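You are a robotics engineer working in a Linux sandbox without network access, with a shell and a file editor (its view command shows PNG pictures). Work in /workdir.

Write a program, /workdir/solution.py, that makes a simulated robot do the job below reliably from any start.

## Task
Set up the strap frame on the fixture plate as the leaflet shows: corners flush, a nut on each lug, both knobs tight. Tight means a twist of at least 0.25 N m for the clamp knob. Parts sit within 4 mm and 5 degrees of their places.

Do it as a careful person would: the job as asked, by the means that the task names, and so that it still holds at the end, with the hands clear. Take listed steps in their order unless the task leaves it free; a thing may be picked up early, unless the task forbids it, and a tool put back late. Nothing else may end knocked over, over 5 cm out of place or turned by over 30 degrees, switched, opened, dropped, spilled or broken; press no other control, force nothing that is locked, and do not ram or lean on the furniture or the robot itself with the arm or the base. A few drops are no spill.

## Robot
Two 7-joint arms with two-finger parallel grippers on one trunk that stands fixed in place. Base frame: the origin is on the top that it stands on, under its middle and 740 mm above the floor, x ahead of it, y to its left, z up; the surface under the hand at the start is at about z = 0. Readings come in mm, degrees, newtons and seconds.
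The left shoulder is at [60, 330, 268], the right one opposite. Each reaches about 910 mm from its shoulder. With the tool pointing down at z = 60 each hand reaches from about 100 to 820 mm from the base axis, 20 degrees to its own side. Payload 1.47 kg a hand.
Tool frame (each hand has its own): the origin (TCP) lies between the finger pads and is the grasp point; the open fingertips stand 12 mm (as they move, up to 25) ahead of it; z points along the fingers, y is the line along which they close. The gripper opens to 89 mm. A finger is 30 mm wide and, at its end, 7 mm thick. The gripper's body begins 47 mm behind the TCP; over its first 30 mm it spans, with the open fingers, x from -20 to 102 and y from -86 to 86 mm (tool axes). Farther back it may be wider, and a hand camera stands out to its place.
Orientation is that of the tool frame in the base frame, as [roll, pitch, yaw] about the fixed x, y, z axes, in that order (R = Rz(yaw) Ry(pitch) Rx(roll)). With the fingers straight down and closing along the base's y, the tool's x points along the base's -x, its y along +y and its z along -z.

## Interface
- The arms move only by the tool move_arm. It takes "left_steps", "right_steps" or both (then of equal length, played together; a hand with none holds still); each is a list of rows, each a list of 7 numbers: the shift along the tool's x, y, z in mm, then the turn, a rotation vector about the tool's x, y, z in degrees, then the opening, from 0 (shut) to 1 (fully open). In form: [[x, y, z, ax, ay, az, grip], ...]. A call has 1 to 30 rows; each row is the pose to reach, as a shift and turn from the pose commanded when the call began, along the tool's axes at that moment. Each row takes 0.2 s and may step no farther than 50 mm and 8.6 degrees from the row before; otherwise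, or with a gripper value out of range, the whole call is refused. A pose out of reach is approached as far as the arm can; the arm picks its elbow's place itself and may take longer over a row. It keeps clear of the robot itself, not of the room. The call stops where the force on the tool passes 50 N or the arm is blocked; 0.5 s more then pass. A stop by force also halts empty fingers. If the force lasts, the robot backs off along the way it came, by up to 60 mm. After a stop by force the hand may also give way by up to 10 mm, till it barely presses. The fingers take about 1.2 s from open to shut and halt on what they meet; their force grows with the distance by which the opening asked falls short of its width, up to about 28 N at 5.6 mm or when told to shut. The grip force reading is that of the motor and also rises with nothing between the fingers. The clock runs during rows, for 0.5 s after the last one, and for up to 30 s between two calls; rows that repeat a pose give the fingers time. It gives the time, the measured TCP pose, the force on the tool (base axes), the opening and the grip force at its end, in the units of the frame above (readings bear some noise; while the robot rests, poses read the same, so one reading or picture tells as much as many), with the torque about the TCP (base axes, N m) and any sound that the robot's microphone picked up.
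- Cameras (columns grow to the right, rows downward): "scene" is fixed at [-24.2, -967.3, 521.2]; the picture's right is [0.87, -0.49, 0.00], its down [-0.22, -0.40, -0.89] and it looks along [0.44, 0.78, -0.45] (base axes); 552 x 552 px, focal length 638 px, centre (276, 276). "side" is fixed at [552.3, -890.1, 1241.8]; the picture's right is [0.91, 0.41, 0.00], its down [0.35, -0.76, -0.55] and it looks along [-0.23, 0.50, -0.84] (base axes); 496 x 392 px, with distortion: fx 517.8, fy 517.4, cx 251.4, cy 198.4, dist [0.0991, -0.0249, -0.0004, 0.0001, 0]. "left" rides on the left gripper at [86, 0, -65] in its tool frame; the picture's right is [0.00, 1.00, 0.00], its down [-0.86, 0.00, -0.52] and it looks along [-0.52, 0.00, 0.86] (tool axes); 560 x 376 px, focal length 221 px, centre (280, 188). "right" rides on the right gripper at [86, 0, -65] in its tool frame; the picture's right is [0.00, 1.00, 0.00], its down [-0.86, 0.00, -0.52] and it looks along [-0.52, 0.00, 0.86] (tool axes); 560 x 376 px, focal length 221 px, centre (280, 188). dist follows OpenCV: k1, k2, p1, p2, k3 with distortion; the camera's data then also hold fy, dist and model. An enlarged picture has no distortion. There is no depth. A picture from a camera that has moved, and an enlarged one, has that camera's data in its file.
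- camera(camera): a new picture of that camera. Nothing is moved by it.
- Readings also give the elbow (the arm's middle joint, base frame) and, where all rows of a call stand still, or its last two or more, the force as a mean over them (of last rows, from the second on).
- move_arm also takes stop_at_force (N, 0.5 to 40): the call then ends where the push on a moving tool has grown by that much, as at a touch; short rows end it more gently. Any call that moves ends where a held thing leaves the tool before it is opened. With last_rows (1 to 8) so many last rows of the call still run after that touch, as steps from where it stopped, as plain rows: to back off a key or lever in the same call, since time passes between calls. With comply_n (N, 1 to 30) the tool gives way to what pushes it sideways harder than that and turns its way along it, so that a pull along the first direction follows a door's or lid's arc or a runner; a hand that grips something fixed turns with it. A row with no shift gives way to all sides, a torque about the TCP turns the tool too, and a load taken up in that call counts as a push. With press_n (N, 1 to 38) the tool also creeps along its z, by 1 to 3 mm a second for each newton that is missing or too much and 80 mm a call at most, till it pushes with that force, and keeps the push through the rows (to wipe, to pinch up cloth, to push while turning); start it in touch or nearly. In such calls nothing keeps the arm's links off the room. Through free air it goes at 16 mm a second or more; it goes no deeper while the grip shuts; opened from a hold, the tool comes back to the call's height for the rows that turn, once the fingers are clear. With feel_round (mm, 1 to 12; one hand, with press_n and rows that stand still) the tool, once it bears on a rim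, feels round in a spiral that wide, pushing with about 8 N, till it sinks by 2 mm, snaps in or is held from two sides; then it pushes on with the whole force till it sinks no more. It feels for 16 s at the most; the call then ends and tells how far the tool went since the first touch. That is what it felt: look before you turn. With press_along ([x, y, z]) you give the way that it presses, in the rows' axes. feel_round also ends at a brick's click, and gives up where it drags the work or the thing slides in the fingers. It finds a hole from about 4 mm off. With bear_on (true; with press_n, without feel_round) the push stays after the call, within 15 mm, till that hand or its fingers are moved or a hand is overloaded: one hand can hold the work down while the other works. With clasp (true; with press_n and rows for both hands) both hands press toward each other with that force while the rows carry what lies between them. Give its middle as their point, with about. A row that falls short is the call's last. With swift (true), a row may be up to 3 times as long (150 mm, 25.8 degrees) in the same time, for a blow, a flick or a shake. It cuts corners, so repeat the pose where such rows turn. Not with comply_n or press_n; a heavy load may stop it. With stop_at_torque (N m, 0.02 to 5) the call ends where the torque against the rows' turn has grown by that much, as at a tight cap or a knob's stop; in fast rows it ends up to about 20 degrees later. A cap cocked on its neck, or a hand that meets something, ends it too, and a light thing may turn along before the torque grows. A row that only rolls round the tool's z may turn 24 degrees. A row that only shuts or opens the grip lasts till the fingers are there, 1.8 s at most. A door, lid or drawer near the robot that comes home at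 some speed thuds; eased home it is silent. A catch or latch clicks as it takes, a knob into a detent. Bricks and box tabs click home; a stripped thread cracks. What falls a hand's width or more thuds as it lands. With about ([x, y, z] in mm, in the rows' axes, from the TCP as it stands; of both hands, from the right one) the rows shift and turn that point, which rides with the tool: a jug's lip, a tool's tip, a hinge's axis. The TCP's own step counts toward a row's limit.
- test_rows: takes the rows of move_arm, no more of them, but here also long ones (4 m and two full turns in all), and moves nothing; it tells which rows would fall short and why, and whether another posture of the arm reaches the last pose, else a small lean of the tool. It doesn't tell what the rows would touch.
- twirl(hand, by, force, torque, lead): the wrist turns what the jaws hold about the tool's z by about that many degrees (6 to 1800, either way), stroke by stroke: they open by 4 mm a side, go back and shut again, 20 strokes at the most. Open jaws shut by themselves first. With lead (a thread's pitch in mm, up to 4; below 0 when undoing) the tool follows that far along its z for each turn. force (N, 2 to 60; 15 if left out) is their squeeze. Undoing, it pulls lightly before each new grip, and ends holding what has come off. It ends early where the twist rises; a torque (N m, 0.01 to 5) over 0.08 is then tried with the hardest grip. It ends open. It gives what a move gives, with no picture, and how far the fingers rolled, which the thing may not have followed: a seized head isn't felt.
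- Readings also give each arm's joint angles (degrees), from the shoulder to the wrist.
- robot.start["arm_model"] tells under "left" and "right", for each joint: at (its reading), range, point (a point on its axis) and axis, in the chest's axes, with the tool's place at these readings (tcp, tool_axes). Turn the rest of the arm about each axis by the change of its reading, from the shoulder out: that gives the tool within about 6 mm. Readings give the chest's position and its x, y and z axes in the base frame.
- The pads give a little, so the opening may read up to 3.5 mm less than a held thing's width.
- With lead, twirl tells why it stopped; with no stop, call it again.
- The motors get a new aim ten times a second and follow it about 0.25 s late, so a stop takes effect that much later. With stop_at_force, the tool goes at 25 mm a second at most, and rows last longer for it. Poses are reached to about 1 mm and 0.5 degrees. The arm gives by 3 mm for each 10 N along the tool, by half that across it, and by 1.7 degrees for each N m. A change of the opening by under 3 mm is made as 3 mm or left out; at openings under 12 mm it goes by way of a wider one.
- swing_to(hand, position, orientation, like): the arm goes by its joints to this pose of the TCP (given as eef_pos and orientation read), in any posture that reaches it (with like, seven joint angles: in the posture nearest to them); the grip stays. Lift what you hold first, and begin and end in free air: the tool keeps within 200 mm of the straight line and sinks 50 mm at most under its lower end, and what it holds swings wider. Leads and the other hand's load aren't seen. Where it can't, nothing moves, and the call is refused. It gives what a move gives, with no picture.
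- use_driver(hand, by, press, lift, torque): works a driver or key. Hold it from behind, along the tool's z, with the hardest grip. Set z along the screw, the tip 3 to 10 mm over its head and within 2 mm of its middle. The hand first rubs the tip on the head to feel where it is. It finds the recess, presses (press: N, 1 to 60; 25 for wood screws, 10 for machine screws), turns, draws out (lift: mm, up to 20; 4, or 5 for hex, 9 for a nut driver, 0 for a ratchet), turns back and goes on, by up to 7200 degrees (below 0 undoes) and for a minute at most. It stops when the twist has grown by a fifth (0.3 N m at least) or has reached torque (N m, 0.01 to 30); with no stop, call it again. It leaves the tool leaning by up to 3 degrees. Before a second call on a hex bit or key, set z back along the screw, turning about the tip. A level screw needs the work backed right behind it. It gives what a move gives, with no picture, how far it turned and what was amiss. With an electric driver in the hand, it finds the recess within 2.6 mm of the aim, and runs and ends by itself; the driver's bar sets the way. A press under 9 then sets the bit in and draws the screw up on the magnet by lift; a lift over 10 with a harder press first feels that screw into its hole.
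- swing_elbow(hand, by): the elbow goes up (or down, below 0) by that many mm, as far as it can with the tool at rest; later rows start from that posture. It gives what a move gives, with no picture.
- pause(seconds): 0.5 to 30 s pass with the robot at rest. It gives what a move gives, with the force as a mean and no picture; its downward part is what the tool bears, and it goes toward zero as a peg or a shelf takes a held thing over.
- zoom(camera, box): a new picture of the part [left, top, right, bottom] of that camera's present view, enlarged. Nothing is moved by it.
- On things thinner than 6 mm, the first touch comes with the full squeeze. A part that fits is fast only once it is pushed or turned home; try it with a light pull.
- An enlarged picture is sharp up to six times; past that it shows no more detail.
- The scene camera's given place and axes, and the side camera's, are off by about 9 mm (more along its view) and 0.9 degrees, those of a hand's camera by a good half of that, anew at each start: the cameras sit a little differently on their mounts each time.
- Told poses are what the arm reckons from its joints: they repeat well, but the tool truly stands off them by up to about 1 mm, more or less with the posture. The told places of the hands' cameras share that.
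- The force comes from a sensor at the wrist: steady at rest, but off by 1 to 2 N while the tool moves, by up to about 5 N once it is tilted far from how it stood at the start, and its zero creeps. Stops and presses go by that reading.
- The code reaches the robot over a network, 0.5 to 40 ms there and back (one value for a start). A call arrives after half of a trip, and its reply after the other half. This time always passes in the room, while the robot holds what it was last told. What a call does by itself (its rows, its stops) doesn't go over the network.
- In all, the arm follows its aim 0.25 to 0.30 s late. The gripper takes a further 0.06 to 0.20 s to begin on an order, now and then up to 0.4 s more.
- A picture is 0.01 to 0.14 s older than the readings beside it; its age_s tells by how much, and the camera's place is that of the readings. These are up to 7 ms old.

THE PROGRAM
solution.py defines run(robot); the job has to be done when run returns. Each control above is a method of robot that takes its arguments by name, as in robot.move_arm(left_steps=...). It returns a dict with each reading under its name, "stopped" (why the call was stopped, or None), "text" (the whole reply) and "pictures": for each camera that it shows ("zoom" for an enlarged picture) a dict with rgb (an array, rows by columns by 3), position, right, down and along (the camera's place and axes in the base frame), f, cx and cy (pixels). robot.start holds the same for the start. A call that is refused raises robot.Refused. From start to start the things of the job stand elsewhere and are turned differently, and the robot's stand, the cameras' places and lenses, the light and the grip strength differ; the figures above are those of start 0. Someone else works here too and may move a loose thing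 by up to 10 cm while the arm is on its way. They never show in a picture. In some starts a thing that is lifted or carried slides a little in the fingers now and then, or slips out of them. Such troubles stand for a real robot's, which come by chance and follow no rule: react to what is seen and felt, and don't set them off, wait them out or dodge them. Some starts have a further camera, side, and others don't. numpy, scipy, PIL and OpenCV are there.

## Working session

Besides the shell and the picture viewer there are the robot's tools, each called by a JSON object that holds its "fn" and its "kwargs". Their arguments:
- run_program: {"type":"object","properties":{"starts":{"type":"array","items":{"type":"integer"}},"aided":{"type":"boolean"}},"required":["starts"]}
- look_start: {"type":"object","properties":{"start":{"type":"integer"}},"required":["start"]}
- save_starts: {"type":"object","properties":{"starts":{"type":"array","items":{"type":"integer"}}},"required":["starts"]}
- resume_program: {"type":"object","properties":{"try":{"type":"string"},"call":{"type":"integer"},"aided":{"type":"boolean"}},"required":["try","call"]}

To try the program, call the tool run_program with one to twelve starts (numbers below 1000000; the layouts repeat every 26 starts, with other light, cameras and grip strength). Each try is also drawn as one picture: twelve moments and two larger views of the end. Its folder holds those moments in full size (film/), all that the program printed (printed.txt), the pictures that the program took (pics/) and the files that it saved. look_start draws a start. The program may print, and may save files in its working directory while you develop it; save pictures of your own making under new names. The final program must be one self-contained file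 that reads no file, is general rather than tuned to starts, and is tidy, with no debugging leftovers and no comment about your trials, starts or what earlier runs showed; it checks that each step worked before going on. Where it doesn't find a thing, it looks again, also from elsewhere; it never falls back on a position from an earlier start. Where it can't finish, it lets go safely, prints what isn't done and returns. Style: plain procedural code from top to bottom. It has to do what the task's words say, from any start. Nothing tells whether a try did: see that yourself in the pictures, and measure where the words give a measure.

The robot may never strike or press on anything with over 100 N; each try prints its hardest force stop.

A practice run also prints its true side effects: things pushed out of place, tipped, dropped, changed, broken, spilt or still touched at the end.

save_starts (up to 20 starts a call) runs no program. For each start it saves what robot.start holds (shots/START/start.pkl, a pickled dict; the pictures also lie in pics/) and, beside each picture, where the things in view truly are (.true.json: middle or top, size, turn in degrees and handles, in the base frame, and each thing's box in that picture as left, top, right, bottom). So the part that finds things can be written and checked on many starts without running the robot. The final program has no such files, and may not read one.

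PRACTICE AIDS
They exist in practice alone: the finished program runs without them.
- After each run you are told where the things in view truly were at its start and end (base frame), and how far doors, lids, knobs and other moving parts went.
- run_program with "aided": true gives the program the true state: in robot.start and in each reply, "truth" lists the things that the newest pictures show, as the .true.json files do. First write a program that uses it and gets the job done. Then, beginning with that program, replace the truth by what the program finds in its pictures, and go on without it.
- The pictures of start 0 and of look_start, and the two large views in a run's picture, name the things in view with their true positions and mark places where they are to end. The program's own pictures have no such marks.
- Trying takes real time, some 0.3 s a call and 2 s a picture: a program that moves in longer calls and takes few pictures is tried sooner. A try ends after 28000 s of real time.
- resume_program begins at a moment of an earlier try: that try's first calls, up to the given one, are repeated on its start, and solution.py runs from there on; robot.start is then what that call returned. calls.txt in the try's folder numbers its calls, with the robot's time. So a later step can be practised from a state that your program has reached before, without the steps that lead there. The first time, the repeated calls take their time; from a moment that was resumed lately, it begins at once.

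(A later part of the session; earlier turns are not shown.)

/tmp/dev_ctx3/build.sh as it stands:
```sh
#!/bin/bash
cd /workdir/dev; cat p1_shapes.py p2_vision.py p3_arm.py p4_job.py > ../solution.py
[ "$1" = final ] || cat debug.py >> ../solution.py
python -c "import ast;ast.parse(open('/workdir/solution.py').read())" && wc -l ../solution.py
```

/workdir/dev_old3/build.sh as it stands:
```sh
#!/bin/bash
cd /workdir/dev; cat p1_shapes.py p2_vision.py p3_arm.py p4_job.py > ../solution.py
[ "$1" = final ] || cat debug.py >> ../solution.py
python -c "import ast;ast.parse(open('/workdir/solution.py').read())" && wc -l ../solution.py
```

View /workdir/runs/023_start38/film.png

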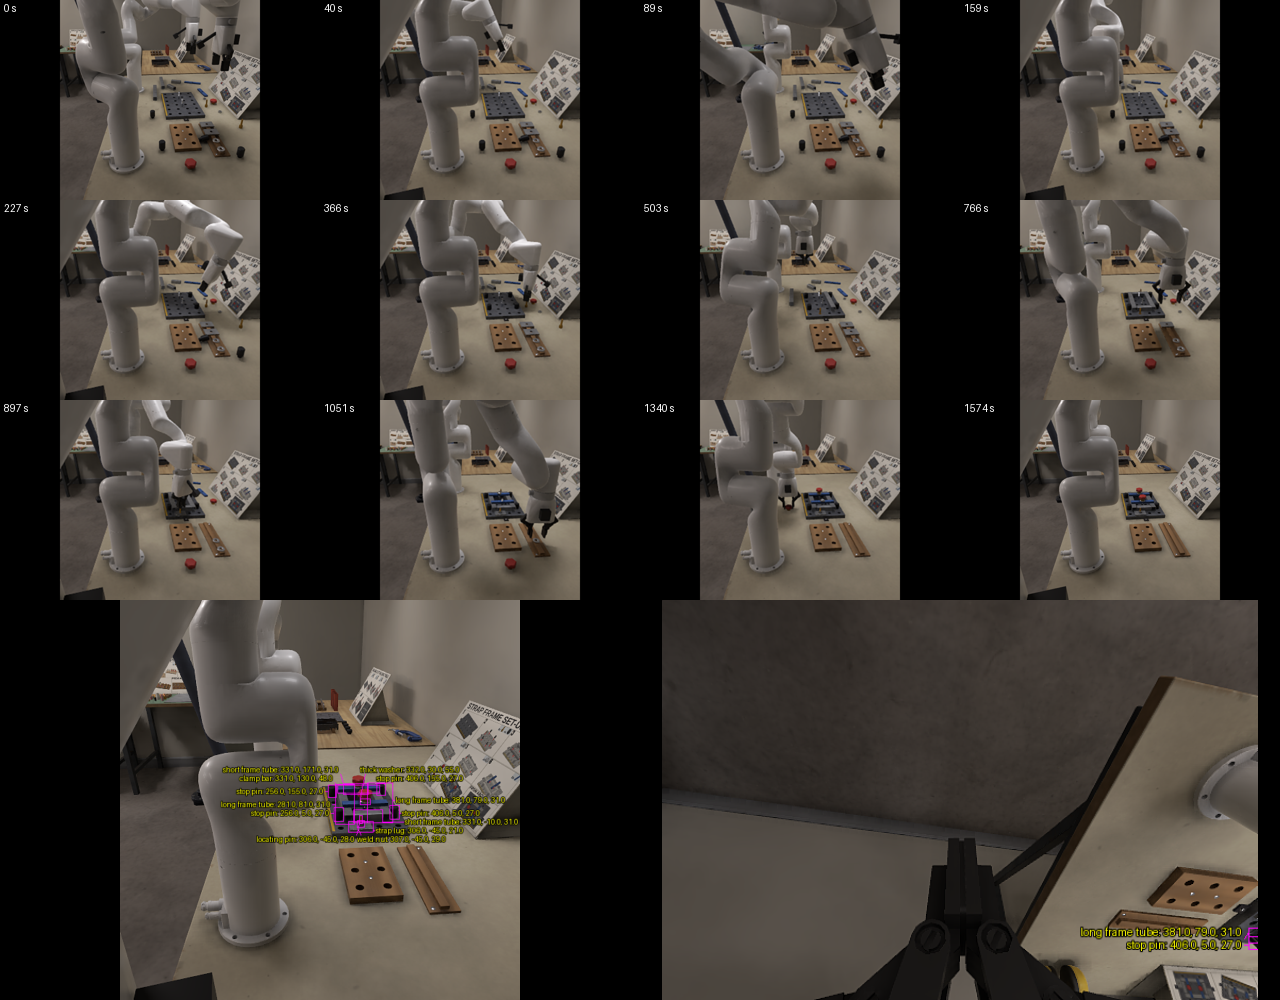

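```bash
cd /workdir && ls && cat dev/build.sh && wc -l dev/p*.py
```

```text
dev
dev_old3
m1.png
m2.png
montage.py
pics
runs
shots
solution.py
start0
#!/bin/bash
cd /workdir/dev; cat p1_shapes.py p2_vision.py p2b_search.py p2c_find.py p3_arm.py p4_job.py > ../solution.py
[ "$1" = final ] || cat debug.py >> ../solution.py
python -c "import ast;ast.parse(open('/workdir/solution.py').read())" && wc -l ../solution.py
  245 dev/p1_shapes.py
  364 dev/p2_vision.py
  120 dev/p2b_search.py
  120 dev/p2c_find.py
  332 dev/p3_arm.py
  752 dev/p4_job.py
 1933 total
```

```bash
cd /workdir && cat dev/p1_shapes.py dev/p2_vision.py
```

```text
"""Sets up the strap frame on the fixture plate, in the order of the leaflet.

Lengths are in mm and angles in degrees. A pose is a 4 x 4 matrix. A thing is a dict with its
kind and its pose; a kind's own origin lies under its middle, with z up as it is fitted.
"""
from functools import partial
from itertools import combinations
from types import SimpleNamespace

import cv2
import numpy as np
from numpy.linalg import inv, norm
from scipy.ndimage import binary_closing, binary_dilation, binary_opening
from scipy.optimize import least_squares
from scipy.spatial import ConvexHull, cKDTree
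from scipy.spatial.transform import Rotation

job = SimpleNamespace()


class Trouble(Exception):
    """A step did not work."""


class Hopeless(Exception):
    """The job cannot be finished."""


# ---------------------------------------------------------------- poses

def turn(rotvec):
    return Rotation.from_rotvec(rotvec, degrees=True).as_matrix()


def rotvec_of(axes):
    return Rotation.from_matrix(axes).as_rotvec(degrees=True)


def pose(place=(0, 0, 0), axes=np.eye(3)):
    T = np.eye(4)
    T[:3, :3], T[:3, 3] = axes, place
    return T


def flat(x, y, z=0, yaw=0):
    return pose((x, y, z), turn((0, 0, yaw)))


def raised(T, height):
    return flat(0, 0, height) @ T


def apply(T, points):
    return np.asarray(points) @ T[:3, :3].T + T[:3, 3]


def backed(T, distance):
    """A tool's pose moved up, square to the line on which the fingers close."""
    way = (0, 0, 1) - T[2, 1] * T[:3, 1]
    return pose(distance * way / norm(way)) @ T


def apart(A, B):
    """The distance and the angle between two poses."""
    return norm(A[:3, 3] - B[:3, 3]), norm(rotvec_of(A[:3, :3] @ B[:3, :3].T))


def heading(direction):
    return np.degrees(np.arctan2(direction[1], direction[0]))


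def lean(T):
    """The angle between a pose's z and the vertical."""
    return np.degrees(np.arccos(np.clip(T[..., 2, 2], -1, 1)))


def hand_axes(yaw, tilt):
    """Fingers down, the camera on the side opposite to yaw and lifted by tilt."""
    return turn((0, 0, yaw)) @ turn((0, tilt, 0)) @ np.diag((-1.0, 1.0, -1.0))


# ---------------------------------------------------------------- shapes

def box(xs, ys, zs):
    return np.array([(x, y, z) for x in xs for y in ys for z in zs], float)


def lathe(*profile, sides=40, at=(0, 0)):
    angles = np.arange(sides) * 2 * np.pi / sides
    return np.array([(at[0] + r * np.cos(a), at[1] + r * np.sin(a), z) for r, z in profile for a in angles])


def star_grip():
    angles = np.radians([lobe + off for lobe in range(0, 360, 60) for off in (-12, -6, 0, 6, 12)])
    radii = 18.3 + 1.7 * np.cos(6 * angles)
    return np.array([((r - inset) * np.cos(a), (r - inset) * np.sin(a), z)
                     for inset, z in ((0, 14.3), (0, 24.3), (3, 27.3)) for a, r in zip(angles, radii)])


def planes_of(piece):
    return np.unique(ConvexHull(piece).equations.round(5), axis=0)


def skin_of(piece, step):
    """Points spread over the surface of a convex piece."""
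    points = []
    for a, b, c in piece[ConvexHull(piece).simplices]:
        n = int(max(norm(b - a), norm(c - a), norm(c - b)) / step) + 1
        u, v = np.nonzero(np.add.outer(np.arange(n + 1), np.arange(n + 1)) <= n)
        points.append(a + np.outer(u, b - a) / n + np.outer(v, c - a) / n)
    points = np.vstack(points)
    return points[np.unique(np.rint(points / step * 1.5), axis=0, return_index=True)[1]]


def by_y(points):
    return np.asfortranarray(points[points[:, 1].argsort()])


def shape(pieces, rims=(), step=1.5, skin=3.0):
    """A model made of convex pieces, with its edges sampled; a hole's rim is its corners and the way it faces."""
    lines = [(a, b, facing, facing) for rim, facing in rims for a, b in zip(rim, np.roll(rim, 1, axis=0))]
    for piece in pieces:
        hull = ConvexHull(piece)
        for face, neighbours in enumerate(hull.neighbors):
            for corner, other in enumerate(neighbours):
                n1, n2 = hull.equations[face, :3], hull.equations[other, :3]
                if other > face and n1 @ n2 < 0.9999:
                    lines.append((*piece[np.delete(hull.simplices[face], corner)], n1, n2))
    edges = []
    for a, b, n1, n2 in lines:
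        n = max(1, round(norm(b - a) / step))
        edges += [(a + (b - a) * (k + 0.5) / n, (b - a) / n, n1, n2) for k in range(n)]
    point, along, n1, n2 = np.array(edges, float).transpose(1, 0, 2)
    corners, bend = np.vstack(pieces), (n1 * n2).sum(1)
    middle = (corners.min(0) + corners.max(0)) / 2
    return dict(pieces=pieces, hulls=[planes_of(piece) for piece in pieces], corners=corners, middle=middle,
                radius=norm(corners - middle, axis=1).max(), bounds=(corners.min(0), corners.max(0)),
                skin=np.vstack([skin_of(piece, skin) for piece in pieces] + [point[bend < 0.82]]),
                point=point, along=along, n1=n1, n2=n2,
                crease=np.where(bend > 0.99999, 1.0, np.where(bend < 0.82, 0.5, 0.0)))


def hole(at, z, radius, facing=1):
    return lathe((radius * 1.008, z), sides=24, at=at), (0, 0, facing)


def drilled(piece, radius, step=1.5):
    return shape([piece], [hole((0, 0), piece[:, 2].max(), radius), hole((0, 0), 0, radius, -1)], step)


def square_tube(length):
    arc = np.radians((0, 30, 60, 90))
    piece = np.array([(x, side * (10 + 2.5 * np.cos(a)), 12.5 + up * (10 + 2.5 * np.sin(a)))
                      for x in (-length / 2, length / 2) for side in (-1, 1) for up in (-1, 1) for a in arc])
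    return shape([piece], [(box((end * length / 2,), (-10.5, 10.5), (2, 23))[[0, 1, 3, 2]], (end, 0, 0))
                           for end in (-1, 1)])


PLATE_TOP, STUD_TOP, PIN_TOP = 18, 50, 34
HOLES = [(x, y) for x in (-75, -25, 25, 75) for y in (-125, -75, -25, 25, 75, 125)]
STUDS = [(0, 50), (0, -50)]
PINS = [(25, 125), (-25, -125)]

SHAPES = {
    'plate': shape([box((-100, 100), (-150, 150), (-PLATE_TOP, 0))], [hole(at, 0, 8) for at in HOLES], 3, 4),
    'plate fittings': shape([lathe((4.9, 0), (4.9, 48.5), (3.4, STUD_TOP), sides=16, at=at) for at in STUDS]
                            + [box((-12, 12), (side * 150, side * 172), (-PLATE_TOP, -8)) for side in (-1, 1)]
                            + [box((-98, -91), (-140, 140), (0, 0.3))]),
    'rack': shape([box((-52, 52), (-85, 85), (0, 15))],
                  [hole((x, y), 15, 8.4) for x in (-28, 28) for y in (-56, 0, 56)], 3),
    'rail': shape([box((-29, 29), (-109, 109), (0, 4)), box((-9, 9), (-102, 102), (4, 15))], step=3),
    'leaflet': shape([np.vstack([box((0, 4), (-214, 214), (2,)), box((139, 143), (-214, 214), (271,))])], (), 8, 12),
    'wall': shape([box((470, 500), (-900, 900), (0, 600))], (), 300, 30),
    'column': shape([lathe((64, 0), (64, 12), sides=24), lathe((50, 12), (50, 190), sides=24),
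                     lathe((62, 190), (62, 330), sides=24), box((-100, -40), (-35, 35), (0, 70))], (), 20, 8),
    'stand': shape([lathe((52, 0), (52, 135), sides=24), lathe((30, 135), (30, 400), sides=12)], (), 20, 8),
    'clutter': shape([box((-7, 7), (-7, 7), (-120, 0))], (), 20, 7),
    'stop pin': shape([lathe((5.7, 0), (7.7, 1.8), (7.7, 11)),
                       lathe((11.7, 11), (12.5, 12), (12.5, 39.1), (10.5, 42))]),
    'locating pin': shape([lathe((5.7, 0), (7.85, 2), (7.85, 14.2)), lathe((5.2, 14.2), (5.2, 18), (4, 20)),
                           lathe((4, 18), (4, 42.7), (2, 48))], step=1),
    'long tube': square_tube(208),
    'short tube': square_tube(72),
    'lug': drilled(box((-29, 29), (-20, 20), (0, 6)), 5.7),
    'nut': drilled(lathe((9.82, 0), (9.82, 9), sides=6), 4.2, 1),
    'bar': drilled(box((-62, 62), (-11, 11), (0, 10)), 5.6, 2),
    'washer': drilled(lathe((13.4, 0), (14, 0.6), (14, 4.4), (13.4, 5)), 6.2, 1),
    'knob': shape([star_grip(), lathe((9.4, 0), (9.4, 14.3))]),
}


def lying(kind, rotvec, period, level, slack=0):
    """A way to lie on a level top. After the period's turn it looks the same, at the level's height it is
    looked for, and let go within the slack's angle of it, it falls into it."""
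    axes, model = turn(rotvec), SHAPES[kind]
    place = -axes @ model['middle']
    place[2] = -(model['corners'] @ axes[2]).min()
    return SimpleNamespace(pose=pose(place, axes), period=period, level=level, slack=slack)


COLOURS = {'rack': 'wood', 'rail': 'any', 'bar': 'blue', 'knob': 'red', 'stop pin': 'black', 'locating pin': 'brass'}

# For each kind, in the order in which they are looked for: the ways that it can lie, the fitted way first.
WAYS = {kind: [lying(kind, *way) for way in ways] for kind, *ways in (
    ('rack', ((0, 0, 0), 180, 14)),
    ('rail', ((0, 0, 0), 180, 3)),
    ('bar', ((0, 0, 0), 180, 9, 56), ((90, 0, 0), 180, 20)),
    ('knob', ((0, 0, 0), 60, 23, 12), ((-55, 0, 0), 360, 17, 28), ((90, 0, 0), 360, 19), ((180, 0, 0), 60, 12, 20)),
    ('long tube', ((0, 0, 0), 180, 22, 30)),
    ('stop pin', ((0, 0, 0), 1, 36, 5), ((0, 90, 0), 360, 13, 25), ((180, 0, 0), 1, 27, 12)),
    ('locating pin', ((0, 0, 0), 1, 11, 8), ((0, 99.7, 0), 360, 6, 40)),
    ('lug', ((0, 0, 0), 180, 5, 60)),
    ('short tube', ((0, 0, 0), 180, 22, 30), ((0, 90, 0), 90, 68)),
    ('washer', ((0, 0, 0), 1, 4, 60), ((90, 0, 0), 180, 18)),
    ('nut', ((0, 0, 0), 60, 8, 56), ((90, 0, 0), 180, 9)))}

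# The leaflet's steps: the kind and its place on the plate.
PLAN = ([('stop pin', flat(x, y, -12)) for x in (75, -75) for y in (75, -75)]
        + [('locating pin', flat(x, y, -14)) for x, y in PINS]
        + [('long tube', flat(x, 0, 0, 90)) for x in (50, -50)]
        + [('short tube', flat(0, y)) for y in (91.2, -91.2)]
        + [('lug', flat(x, y)) for x, y in PINS]
        + [('nut', flat(x, y, 6)) for x, y in PINS]
        + [('bar', flat(x, y, 25)) for x, y in STUDS]
        + [('washer', flat(x, y, 35)) for x, y in STUDS]
        + [('knob', flat(x, y, 40)) for x, y in STUDS])


def finger_reach(width):
    """How far the fingertips stand ahead of the TCP; they swing on an arc."""
    return np.sqrt(52.6 ** 2 - ((width - 20) / 2) ** 2) - 27.3


def finger_boxes(inner, outer):
    """Both fingers as (low, high) corners in the tool's frame, for all openings from inner to outer."""
    tip, back = finger_reach(np.clip(20, inner, outer)), min(finger_reach(inner), finger_reach(outer))
    sections = ((15, 7, back - 41, tip), (9, 14, back - 41, tip - 7.7), (14, 24, back - 54, tip - 41),
                (13, 43, -75, back - 54))
    return [np.sort([(-half, side * inner / 2, low), (half, side * (outer / 2 + thick), high)], axis=0)
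            for half, thick, low, high in sections for side in (-1, 1)]


BODY_BOXES = [np.array(corners, float) for corners in (
    ((-25, -50, -75), (25, 50, -47)), ((-54, -50, -150), (40, 50, -72)), ((20, -24, -115), (103, 24, -47)),
    ((-46, -46, -290), (46, 46, -150)))]


# ---------------------------------------------------------------- fitting shapes to pictures

def make_view(picture, hand, tool_pose, width):
    """A picture with its camera's pose, as told and as calibrated, and the fingers that are in the way."""
    axes = Rotation.from_matrix(np.array([picture['right'], picture['down'], picture['along']]).T).as_matrix()
    told = pose(picture['position'], axes)
    fingers = [apply(tool_pose, box(*(corners + ((-1,), (1,))).T)) for corners in finger_boxes(width, width)]
    return dict(rgb=picture['rgb'], told=told, eye=told @ job.camera_fix[hand], hand=hand, f=picture['f'],
                centre=np.array((picture['cx'], picture['cy'])), size=np.array(picture['rgb'].shape[1::-1]),
                fingers=fingers, finger_hulls=[planes_of(piece) for piece in fingers], cache={})


def pixels(view, points):
    local = apply(inv(view['eye']), points)
    return view['centre'] + view['f'] * local[..., :2] / np.maximum(local[..., 2:], 1)


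def hidden(points, eye, hulls):
    """Which points lie behind or inside one of the convex hulls, seen from the eye."""
    out = np.zeros(len(points), bool)
    for planes in hulls:
        rate = (eye - points) @ planes[:, :3].T + 1e-9
        crossing = -(points @ planes[:, :3].T + planes[:, 3] + 0.15) / rate
        enter = np.where(rate < 0, crossing, -np.inf).max(1)
        leave = np.where(rate > 0, crossing, np.inf).min(1)
        out |= (enter < leave) & (leave > 0) & (enter < 1)
    return out


def in_sight(view, points, others):
    """Which points the view shows, past the fingers and the other things."""
    uv, eye = pixels(view, points), view['eye'][:3, 3]
    seen = ((uv > 4) & (uv < view['size'] - 4)).all(1) & ~hidden(points, eye, view['finger_hulls'])
    rays = (points - eye) / norm(points - eye, axis=1)[:, None]
    for other in others:
        model, back = SHAPES[other['kind']], inv(other['pose'])
        near = seen & (norm(np.cross(rays, middle_of(other) - eye), axis=1) < model['radius'])
        if near.any():
            seen[near] = ~hidden(apply(back, points[near]), apply(back, eye), model['hulls'])
    return seen


def without(things, *left_out):
    return [thing for thing in things if not any(thing is other for other in left_out)]


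def middle_of(thing):
    return apply(thing['pose'], SHAPES[thing['kind']]['middle'])


def edges_from(eye, model, most):
    """Which of a shape's edge points show from a place in its own frame, and the weights of all."""
    front1, front2 = (((eye - model['point']) * model[side]).sum(1) > 0 for side in ('n1', 'n2'))
    weight = np.where(front1 != front2, 1.0, model['crease'] * front1)
    keep = np.flatnonzero(weight)
    keep = keep[::len(keep) // most + 1]
    return keep[~hidden(model['point'][keep], eye, model['hulls'])], weight


def outline(view, model, T, others, most=600):
    """The edge points that the view should show: places, pixels, normals in the picture and weights."""
    keep, weight = edges_from(apply(inv(T), view['eye'][:3, 3]), model, most)
    keep = keep[in_sight(view, apply(T, model['point'][keep]), others)]
    points = apply(T, model['point'][keep])
    uv = pixels(view, points)
    tangent = (pixels(view, points + 0.01 * model['along'][keep] @ T[:3, :3].T) - uv) * 100
    length = norm(tangent, axis=1) + 1e-6
    return points, uv, tangent[:, ::-1] * (-1, 1) / length[:, None], weight[keep] * length


def edge_strength(view, uv, normal, step, reach):
    """The contrast across each edge point, at so many steps to either side of it."""
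    level = int(np.clip(np.log2(step) + 0.5, 0, 3))
    if 'pyramid' not in view['cache']:
        pyramid = view['cache']['pyramid'] = [cv2.GaussianBlur(view['rgb'].astype(np.float32), (0, 0), 0.7)]
        for _ in range(3):
            pyramid.append(cv2.pyrDown(pyramid[-1]))
    line = uv[:, None] - 0.5 + normal[:, None] * np.arange(-reach - 1, reach + 2)[:, None] * step
    slide = normal[:, None, ::-1] * (1.2 * step, -1.2 * step)
    colour = sum(cv2.remap(view['cache']['pyramid'][level], np.float32((line + k * slide) / 2 ** level), None,
                           cv2.INTER_LINEAR, borderMode=cv2.BORDER_REPLICATE) for k in (-1, 0, 1)) / 3
    slope = colour[:, 2:] - colour[:, :-2]
    return np.sqrt(slope.mean(2) ** 2 + 3 * slope.var(2)) / (colour.mean((1, 2))[:, None] + 25)


def edge_readings(views, model, T, basis, others, scale, reach):
    """For all edge points: how they shift with the pose, the contrast round them and their weight."""
    shifts, strengths, weights = [np.zeros((0, 6))], [np.zeros((0, 2 * reach + 1))], [np.zeros(0)]
    for view in views:
        points, uv, normal, weight = outline(view, model, T, others)
        if len(points) >= 8:
            arm = points - apply(T, model['middle'])
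            motion = basis[:3].T[:, None] + np.cross(np.radians(basis[3:].T)[:, None], arm)
            shift = ((pixels(view, points + 0.001 * motion) - uv) * normal).sum(2).T * 1000
            step = max(1.0, np.percentile(norm(shift, axis=1), 90) * scale / 7)
            shifts.append(shift / step)
            strengths.append(edge_strength(view, uv, normal, step, reach))
            weights.append(weight / max(2 * step, weight.mean()))
    return np.vstack(shifts), np.vstack(strengths), np.concatenate(weights)


TRIALS = np.vstack([np.zeros(6), np.random.default_rng(0).uniform(-1, 1, (1200, 6))])


def fit(views, kind, T, spread, others=(), axes=np.eye(3), rounds=4):
    """Moves a pose, by about its spread along and round the axes, till the shape's edges lie on the
    pictures' edges. Gives the pose and the share of the outline that was found."""
    model, spread = SHAPES[kind], np.array(spread, float)
    basis, free = np.kron(np.eye(2), axes) * spread, spread > 0
    moved, share = np.zeros(6), 0.0
    for scale in [0.5 ** k for k in range(rounds)] + [0, 0, 0]:
        reach = 10 if scale else 4
        shift, strength, weight = edge_readings(views, model, T, basis, others, scale, reach)
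        rows = np.arange(len(shift))
        if not len(rows):
            return T, 0.0
        if scale:
            response = strength / (strength + 0.12) * weight[:, None] / weight.sum()
            response[:, [0, -1]] = np.median(response, axis=1)[:, None]
            trials = TRIALS * scale * free
            at = np.clip(np.rint(trials @ shift.T).astype(int) + reach, 0, 2 * reach)
            change = trials[(response[rows, at].sum(1) - 0.01 * ((trials + moved) ** 2).sum(1)).argmax()]
        else:
            inner = strength[:, 1:-1]
            peaks = inner * (inner >= strength[:, :-2]) * (inner >= strength[:, 2:])
            best = (peaks * np.exp(-np.arange(1 - reach, reach) ** 2 / 8)).argmax(1)
            before, top, after = (strength[rows, best + k] for k in range(3))
            offset = best + 1 - reach + np.clip((after - before) / (2 * (2 * top - before - after) + 1e-6), -0.5, 0.5)
            trust = weight * peaks[rows, best] ** 2 / (top ** 2 + 0.06 ** 2)
            change = np.zeros(6)
            for _ in range(5):
                w = trust / (1 + (offset - shift @ change) ** 2) ** 2
                change = np.linalg.solve(shift.T @ (shift * w[:, None]) + 4 * np.eye(6),
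                                         shift.T @ (w * offset) - 4 * moved)
            share = (trust / (1 + ((offset - shift @ change) / 1.5) ** 4)).sum() / weight.sum()
        moved += change
        twist, middle = basis @ change, apply(T, model['middle'])
        T = pose(middle + twist[:3], turn(twist[3:])) @ pose(-middle) @ T
    return T, share


def edge_hits(view, uv, normal):
    """From 0 to 1, how clearly a picture shows an edge at each point."""
    across = edge_strength(view, uv, normal, 1.0, 2)
    along = edge_strength(view, uv, normal[:, ::-1] * (1, -1), 1.0, 1).mean(1)
    inner = across[:, 1:-1]
    clear = np.maximum((inner * (inner >= across[:, :-2]) * (inner >= across[:, 2:])).max(1) - along, 0)
    return clear ** 2 / (clear ** 2 + 0.04 ** 2)


def known_edges(view, things, low=-np.inf, high=np.inf):
    """The joint outline that the plate and the parts among the things should show, between two pixels of a view."""
    outlines = []
    for thing in things:
        if thing['kind'] in WAYS or 'plate' in thing['kind']:
            key = thing['kind'], thing['pose'].tobytes()
            if key not in view['cache']:
                view['cache'][key] = outline(view, SHAPES[thing['kind']], thing['pose'], (), 3000)
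            outlines.append(view['cache'][key])
    points, uv, normal, weight = (np.concatenate(part) for part in zip(*outlines))
    keep = ((uv > low) & (uv < high)).all(1)
    keep[keep] = in_sight(view, points[keep], things)
    return points[keep], uv[keep], normal[keep], weight[keep]


def own_share(views, thing, others):
    """How much of a thing's outline the views show. Edges that other things account for do not count,
    and those of them that show where the thing would hide them count against it."""
    found, total = 0, 1e-6
    for view in views:
        _, uv, normal, weight = outline(view, SHAPES[thing['kind']], thing['pose'], others)
        if len(uv) < 8:
            continue
        gap = 3 * max(1, view['f'] / norm(view['eye'][:3, 3] - middle_of(thing)))
        points, known_uv, known_normal, known_weight = known_edges(view, others, uv.min(0) - gap, uv.max(0) + gap)
        mine, theirs = (np.column_stack([place / gap, across[:, 0] ** 2 - across[:, 1] ** 2, 2 * across.prod(1)])
                        for place, across in ((uv, normal), (known_uv, known_normal)))
        own = cKDTree(theirs).query(mine)[0] > 1
        covered = ~in_sight(view, points, [thing]) & (cKDTree(mine).query(theirs)[0] > 1)
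        found += (weight * own) @ edge_hits(view, uv, normal)
        total += weight @ np.where(own, 1, 0.25)
        if covered.any():
            found -= 0.5 * known_weight[covered] @ edge_hits(view, known_uv[covered], known_normal[covered])
    return found / total


def calibrate(views, plate):
    """Finds how one hand's camera sits on its mount, from its views of the plate. Gives the plate's pose."""
    marks, sightings = np.array([(x, y, 0) for x, y in HOLES], float), []
    for view in views:
        seen = in_sight(view, apply(plate, marks), ())
        if seen.sum() >= 10:
            T, _ = fit([view], 'plate', plate, (20, 20, 18, 0, 0, 2))
            T, share = fit([view], 'plate', T, (3, 3, 3, 1.2, 1.2, 1.2), rounds=2)
            if share > 0.55:
                sightings.append((view, marks[seen], pixels(view, apply(T, marks[seen]))))
    if len(sightings) < 3:
        raise Trouble('the plate shows in too few pictures')

    def misses(values):
        fix, T = pose(values[:3], turn(values[3:6])), flat(*values[6:])
        return np.concatenate([((pixels(dict(view, eye=view['told'] @ fix), apply(T, points)) - seen_at).ravel()
                                * 200 / view['f']) for view, points, seen_at in sightings]
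                              + [values[:3] / 8, values[3:6], [3 * (values[8] - PLATE_TOP)]])

    best = least_squares(misses, [0] * 6 + [*plate[:3, 3], heading(plate[:, 0])], loss='soft_l1', f_scale=0.5).x
    for view in views:
        job.camera_fix[view['hand']] = pose(best[:3], turn(best[3:6]))
        view['eye'] = view['told'] @ job.camera_fix[view['hand']]
    return flat(*best[6:])


# ---------------------------------------------------------------- finding things by colour

CELL = 2.0
BENCH = ((-80, 760), (-780, 780))


def around(point, reach):
    return np.add.outer(point[:2], (-reach, reach))


def ramp(value, low, high):
    return np.clip((value - low) / (high - low), 0, 1)


def tints(view):
    """Per pixel: log brightness, log of red over green and log of blue over green."""
    red, green, blue = np.log(cv2.GaussianBlur(view['rgb'].astype(np.float32), (0, 0), 1.0) + 6).transpose(2, 0, 1)
    return np.dstack([(red + green + blue) / 3, red - green, blue - green])


def finger_mask(view):
    mask = np.zeros(view['rgb'].shape[:2], np.uint8)
    for piece in view['fingers']:
        cv2.fillConvexPoly(mask, cv2.convexHull(pixels(view, piece).astype(np.int32)), 1)
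    return cv2.dilate(mask, np.ones((9, 9), np.uint8)) > 0


def learn_table_tint(view):
    """The bench top's tint in this hand's camera: the commonest one among the brighter pixels."""
    values = tints(view)[~finger_mask(view)][::7]
    values = values[values[:, 0] > np.percentile(values[:, 0], 50)]
    tint = np.median(values, axis=0)
    for _ in range(5):
        tint = np.median(values[norm(values[:, 1:] - tint[1:], axis=1) < 0.08], axis=0)
    job.table_tint[view['hand']] = tint


def colour_map(view, colour):
    """Per pixel, from 0 to 100, how well it matches a colour; -1 where the fingers are."""
    if 'table' not in view['cache']:
        light, red, blue = (tints(view) - job.table_tint[view['hand']]).transpose(2, 0, 1)
        cool = blue - red
        table = ramp(np.abs(cool), 0.2, 0.1) * ramp(light, -1.2, -0.9)
        maps = dict(table=table, any=1 - table,
                    red=ramp(red, 0.4, 0.6),
                    blue=ramp(cool, 0.55, 0.8),
                    wood=ramp(cool, -0.14, -0.24) * ramp(red, 0.6, 0.45),
                    brass=ramp(blue + 0.8 * red, -0.2, -0.4) * ramp(red, 0.02, 0.1),
                    black=ramp(light - 0.4 * ramp(cool, 0.1, 0.2), -0.8, -1.15) * ramp(np.hypot(red, blue), 0.55, 0.4),
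                    steel=ramp(cool, 0.08, 0.18) * ramp(cool, 0.7, 0.5) * ramp(light, -1.4, -1.1))
        fingers = finger_mask(view)
        view['cache'].update({name: np.int8(np.where(fingers, -1, 100 * m)) for name, m in maps.items()})
    return view['cache'][colour]


def looked_up(view, image, points):
    """An image's values where a view shows points, in hundreds; NaN where they are not in the picture."""
    uv = np.float32(pixels(view, points) - 0.5)
    values = cv2.remap(image, uv.reshape(len(uv), -1, 2), None, cv2.INTER_NEAREST, borderValue=-1)
    return np.where(values < 0, np.nan, np.float32(values) / 100).reshape(points.shape[:-1])


def colour_at(view, colour, points):
    return looked_up(view, colour_map(view, colour), points)


def from_above(views, colour, xs, ys, z):
    """For each view, how well the cells of a level plane match a colour."""
    grid = np.stack(np.broadcast_arrays(xs[:, None], ys, z), axis=2)
    return np.array([colour_at(view, colour, grid) for view in views])


def mean_seen(values):
    return np.nansum(values, axis=0) / np.maximum(np.isfinite(values).sum(0), 1)


def depth_in(thing, points):
    """How deep points lie in a thing; below 0, they are at least that far outside."""
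    local = apply(inv(thing['pose']), points)
    return np.max([-(local @ planes[:, :3].T + planes[:, 3]).max(-1) for planes in SHAPES[thing['kind']]['hulls']], 0)


def skin_points(thing):
    return apply(thing['pose'], SHAPES[thing['kind']]['skin'])


def near(thing, others, margin):
    reach = SHAPES[thing['kind']]['radius'] + margin
    return [other for other in others if other is not thing
            and norm(middle_of(other) - middle_of(thing)) < reach + SHAPES[other['kind']]['radius']]


def overlaps(thing, others):
    """Whether a thing would be inside one of the others. An upright pin may be in a hole of the plate."""
    pegged = 'pin' in thing['kind'] and lean(thing['pose']) < 5
    depths = (depth_in(other, skin_points(thing)) for other in near(thing, others, 0)
              if not (pegged and other['kind'] == 'plate'))
    return any((depth > -0.5).mean() > 0.5 or (depth > 3).mean() > 0.05 for depth in depths)


def relief(things, xs, ys):
    """The height of the things over each cell."""
    heights = np.zeros((len(xs), len(ys)), np.float32)
    pieces = [apply(thing['pose'], piece) for thing in things for piece in SHAPES[thing['kind']]['pieces']]
    for piece in sorted(pieces, key=lambda piece: piece[:, 2].max()):
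        cells = np.rint((piece[:, 1::-1] - (ys[0], xs[0])) / (xs[1] - xs[0])).astype(np.int32)
        cv2.fillConvexPoly(heights, cv2.convexHull(cells), float(piece[:, 2].max()))
    return heights


def footprint(kind, T, z):
    """Two filters: the mean over this cut through the shape, and over a ring round it."""
    ticks = CELL * np.arange(-(SHAPES[kind]['radius'] // CELL + 5), SHAPES[kind]['radius'] // CELL + 6)
    inside = depth_in(dict(kind=kind, pose=T), np.stack(np.broadcast_arrays(ticks[:, None], ticks, z), axis=2)) > 0
    ring = (cv2.dilate(inside.astype(np.uint8), np.ones((7, 7), np.uint8)) > 0) & ~inside
    return inside / inside.sum(), ring / ring.sum()


def filtered(cells, kernel):
    return cv2.filter2D(cells.astype(np.float32), -1, kernel.astype(np.float32), borderType=cv2.BORDER_CONSTANT)


def proposals(views, kind, way, region, others, count):
    """The poses, on the bench or on other things, at which a kind's colour shows in its form."""
    rest, period, level, colour = way.pose, way.period, way.level, COLOURS.get(kind, 'steel')
    xs, ys = (np.arange(low, high, CELL) for low, high in region)
    yaws = np.arange(0, period, min(20, 300 / SHAPES[kind]['radius']))
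    filters = [footprint(kind, flat(0, 0, 0, yaw) @ rest, level) for yaw in yaws]
    heights, poses = relief(others, xs, ys), []
    open_bench = cv2.dilate(heights, np.ones((11, 11), np.uint8)) == 0
    for support, low, high in ((0, 0, 8), (16, 8, 30), (45, 30, 60)):
        seen = mean_seen(from_above(views, colour, xs, ys, support + level)) * (heights < support + level + 2)
        busy = np.maximum(seen, open_bench * mean_seen(from_above(views, 'any', xs, ys, support + level)))
        scores = np.array([np.float16(filtered(seen, inside) - 0.9 * filtered(busy, ring)) for inside, ring in filters])
        best = np.float32(scores.max(0)) * (heights >= low) * (heights < high)
        for _ in range(count):
            i, j = np.unravel_index(best.argmax(), best.shape)
            if best[i, j] < 0.2:
                break
            poses.append(flat(xs[i], ys[j], heights[i, j], yaws[scores[:, i, j].argmax()]) @ rest)
            cv2.circle(best, (int(j), int(i)), 9, 0, -1)
    return poses


def colour_share(views, thing, others):
    """How much of a thing's surface shows its colour."""
    colour, skin = COLOURS.get(thing['kind'], 'steel'), skin_points(thing)
    skin = skin[::len(skin) // 300 + 1]
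    values = [colour_at(view, colour, skin)[in_sight(view, skin, others)] for view in views]
    return float(mean_seen(np.concatenate(values)))
```

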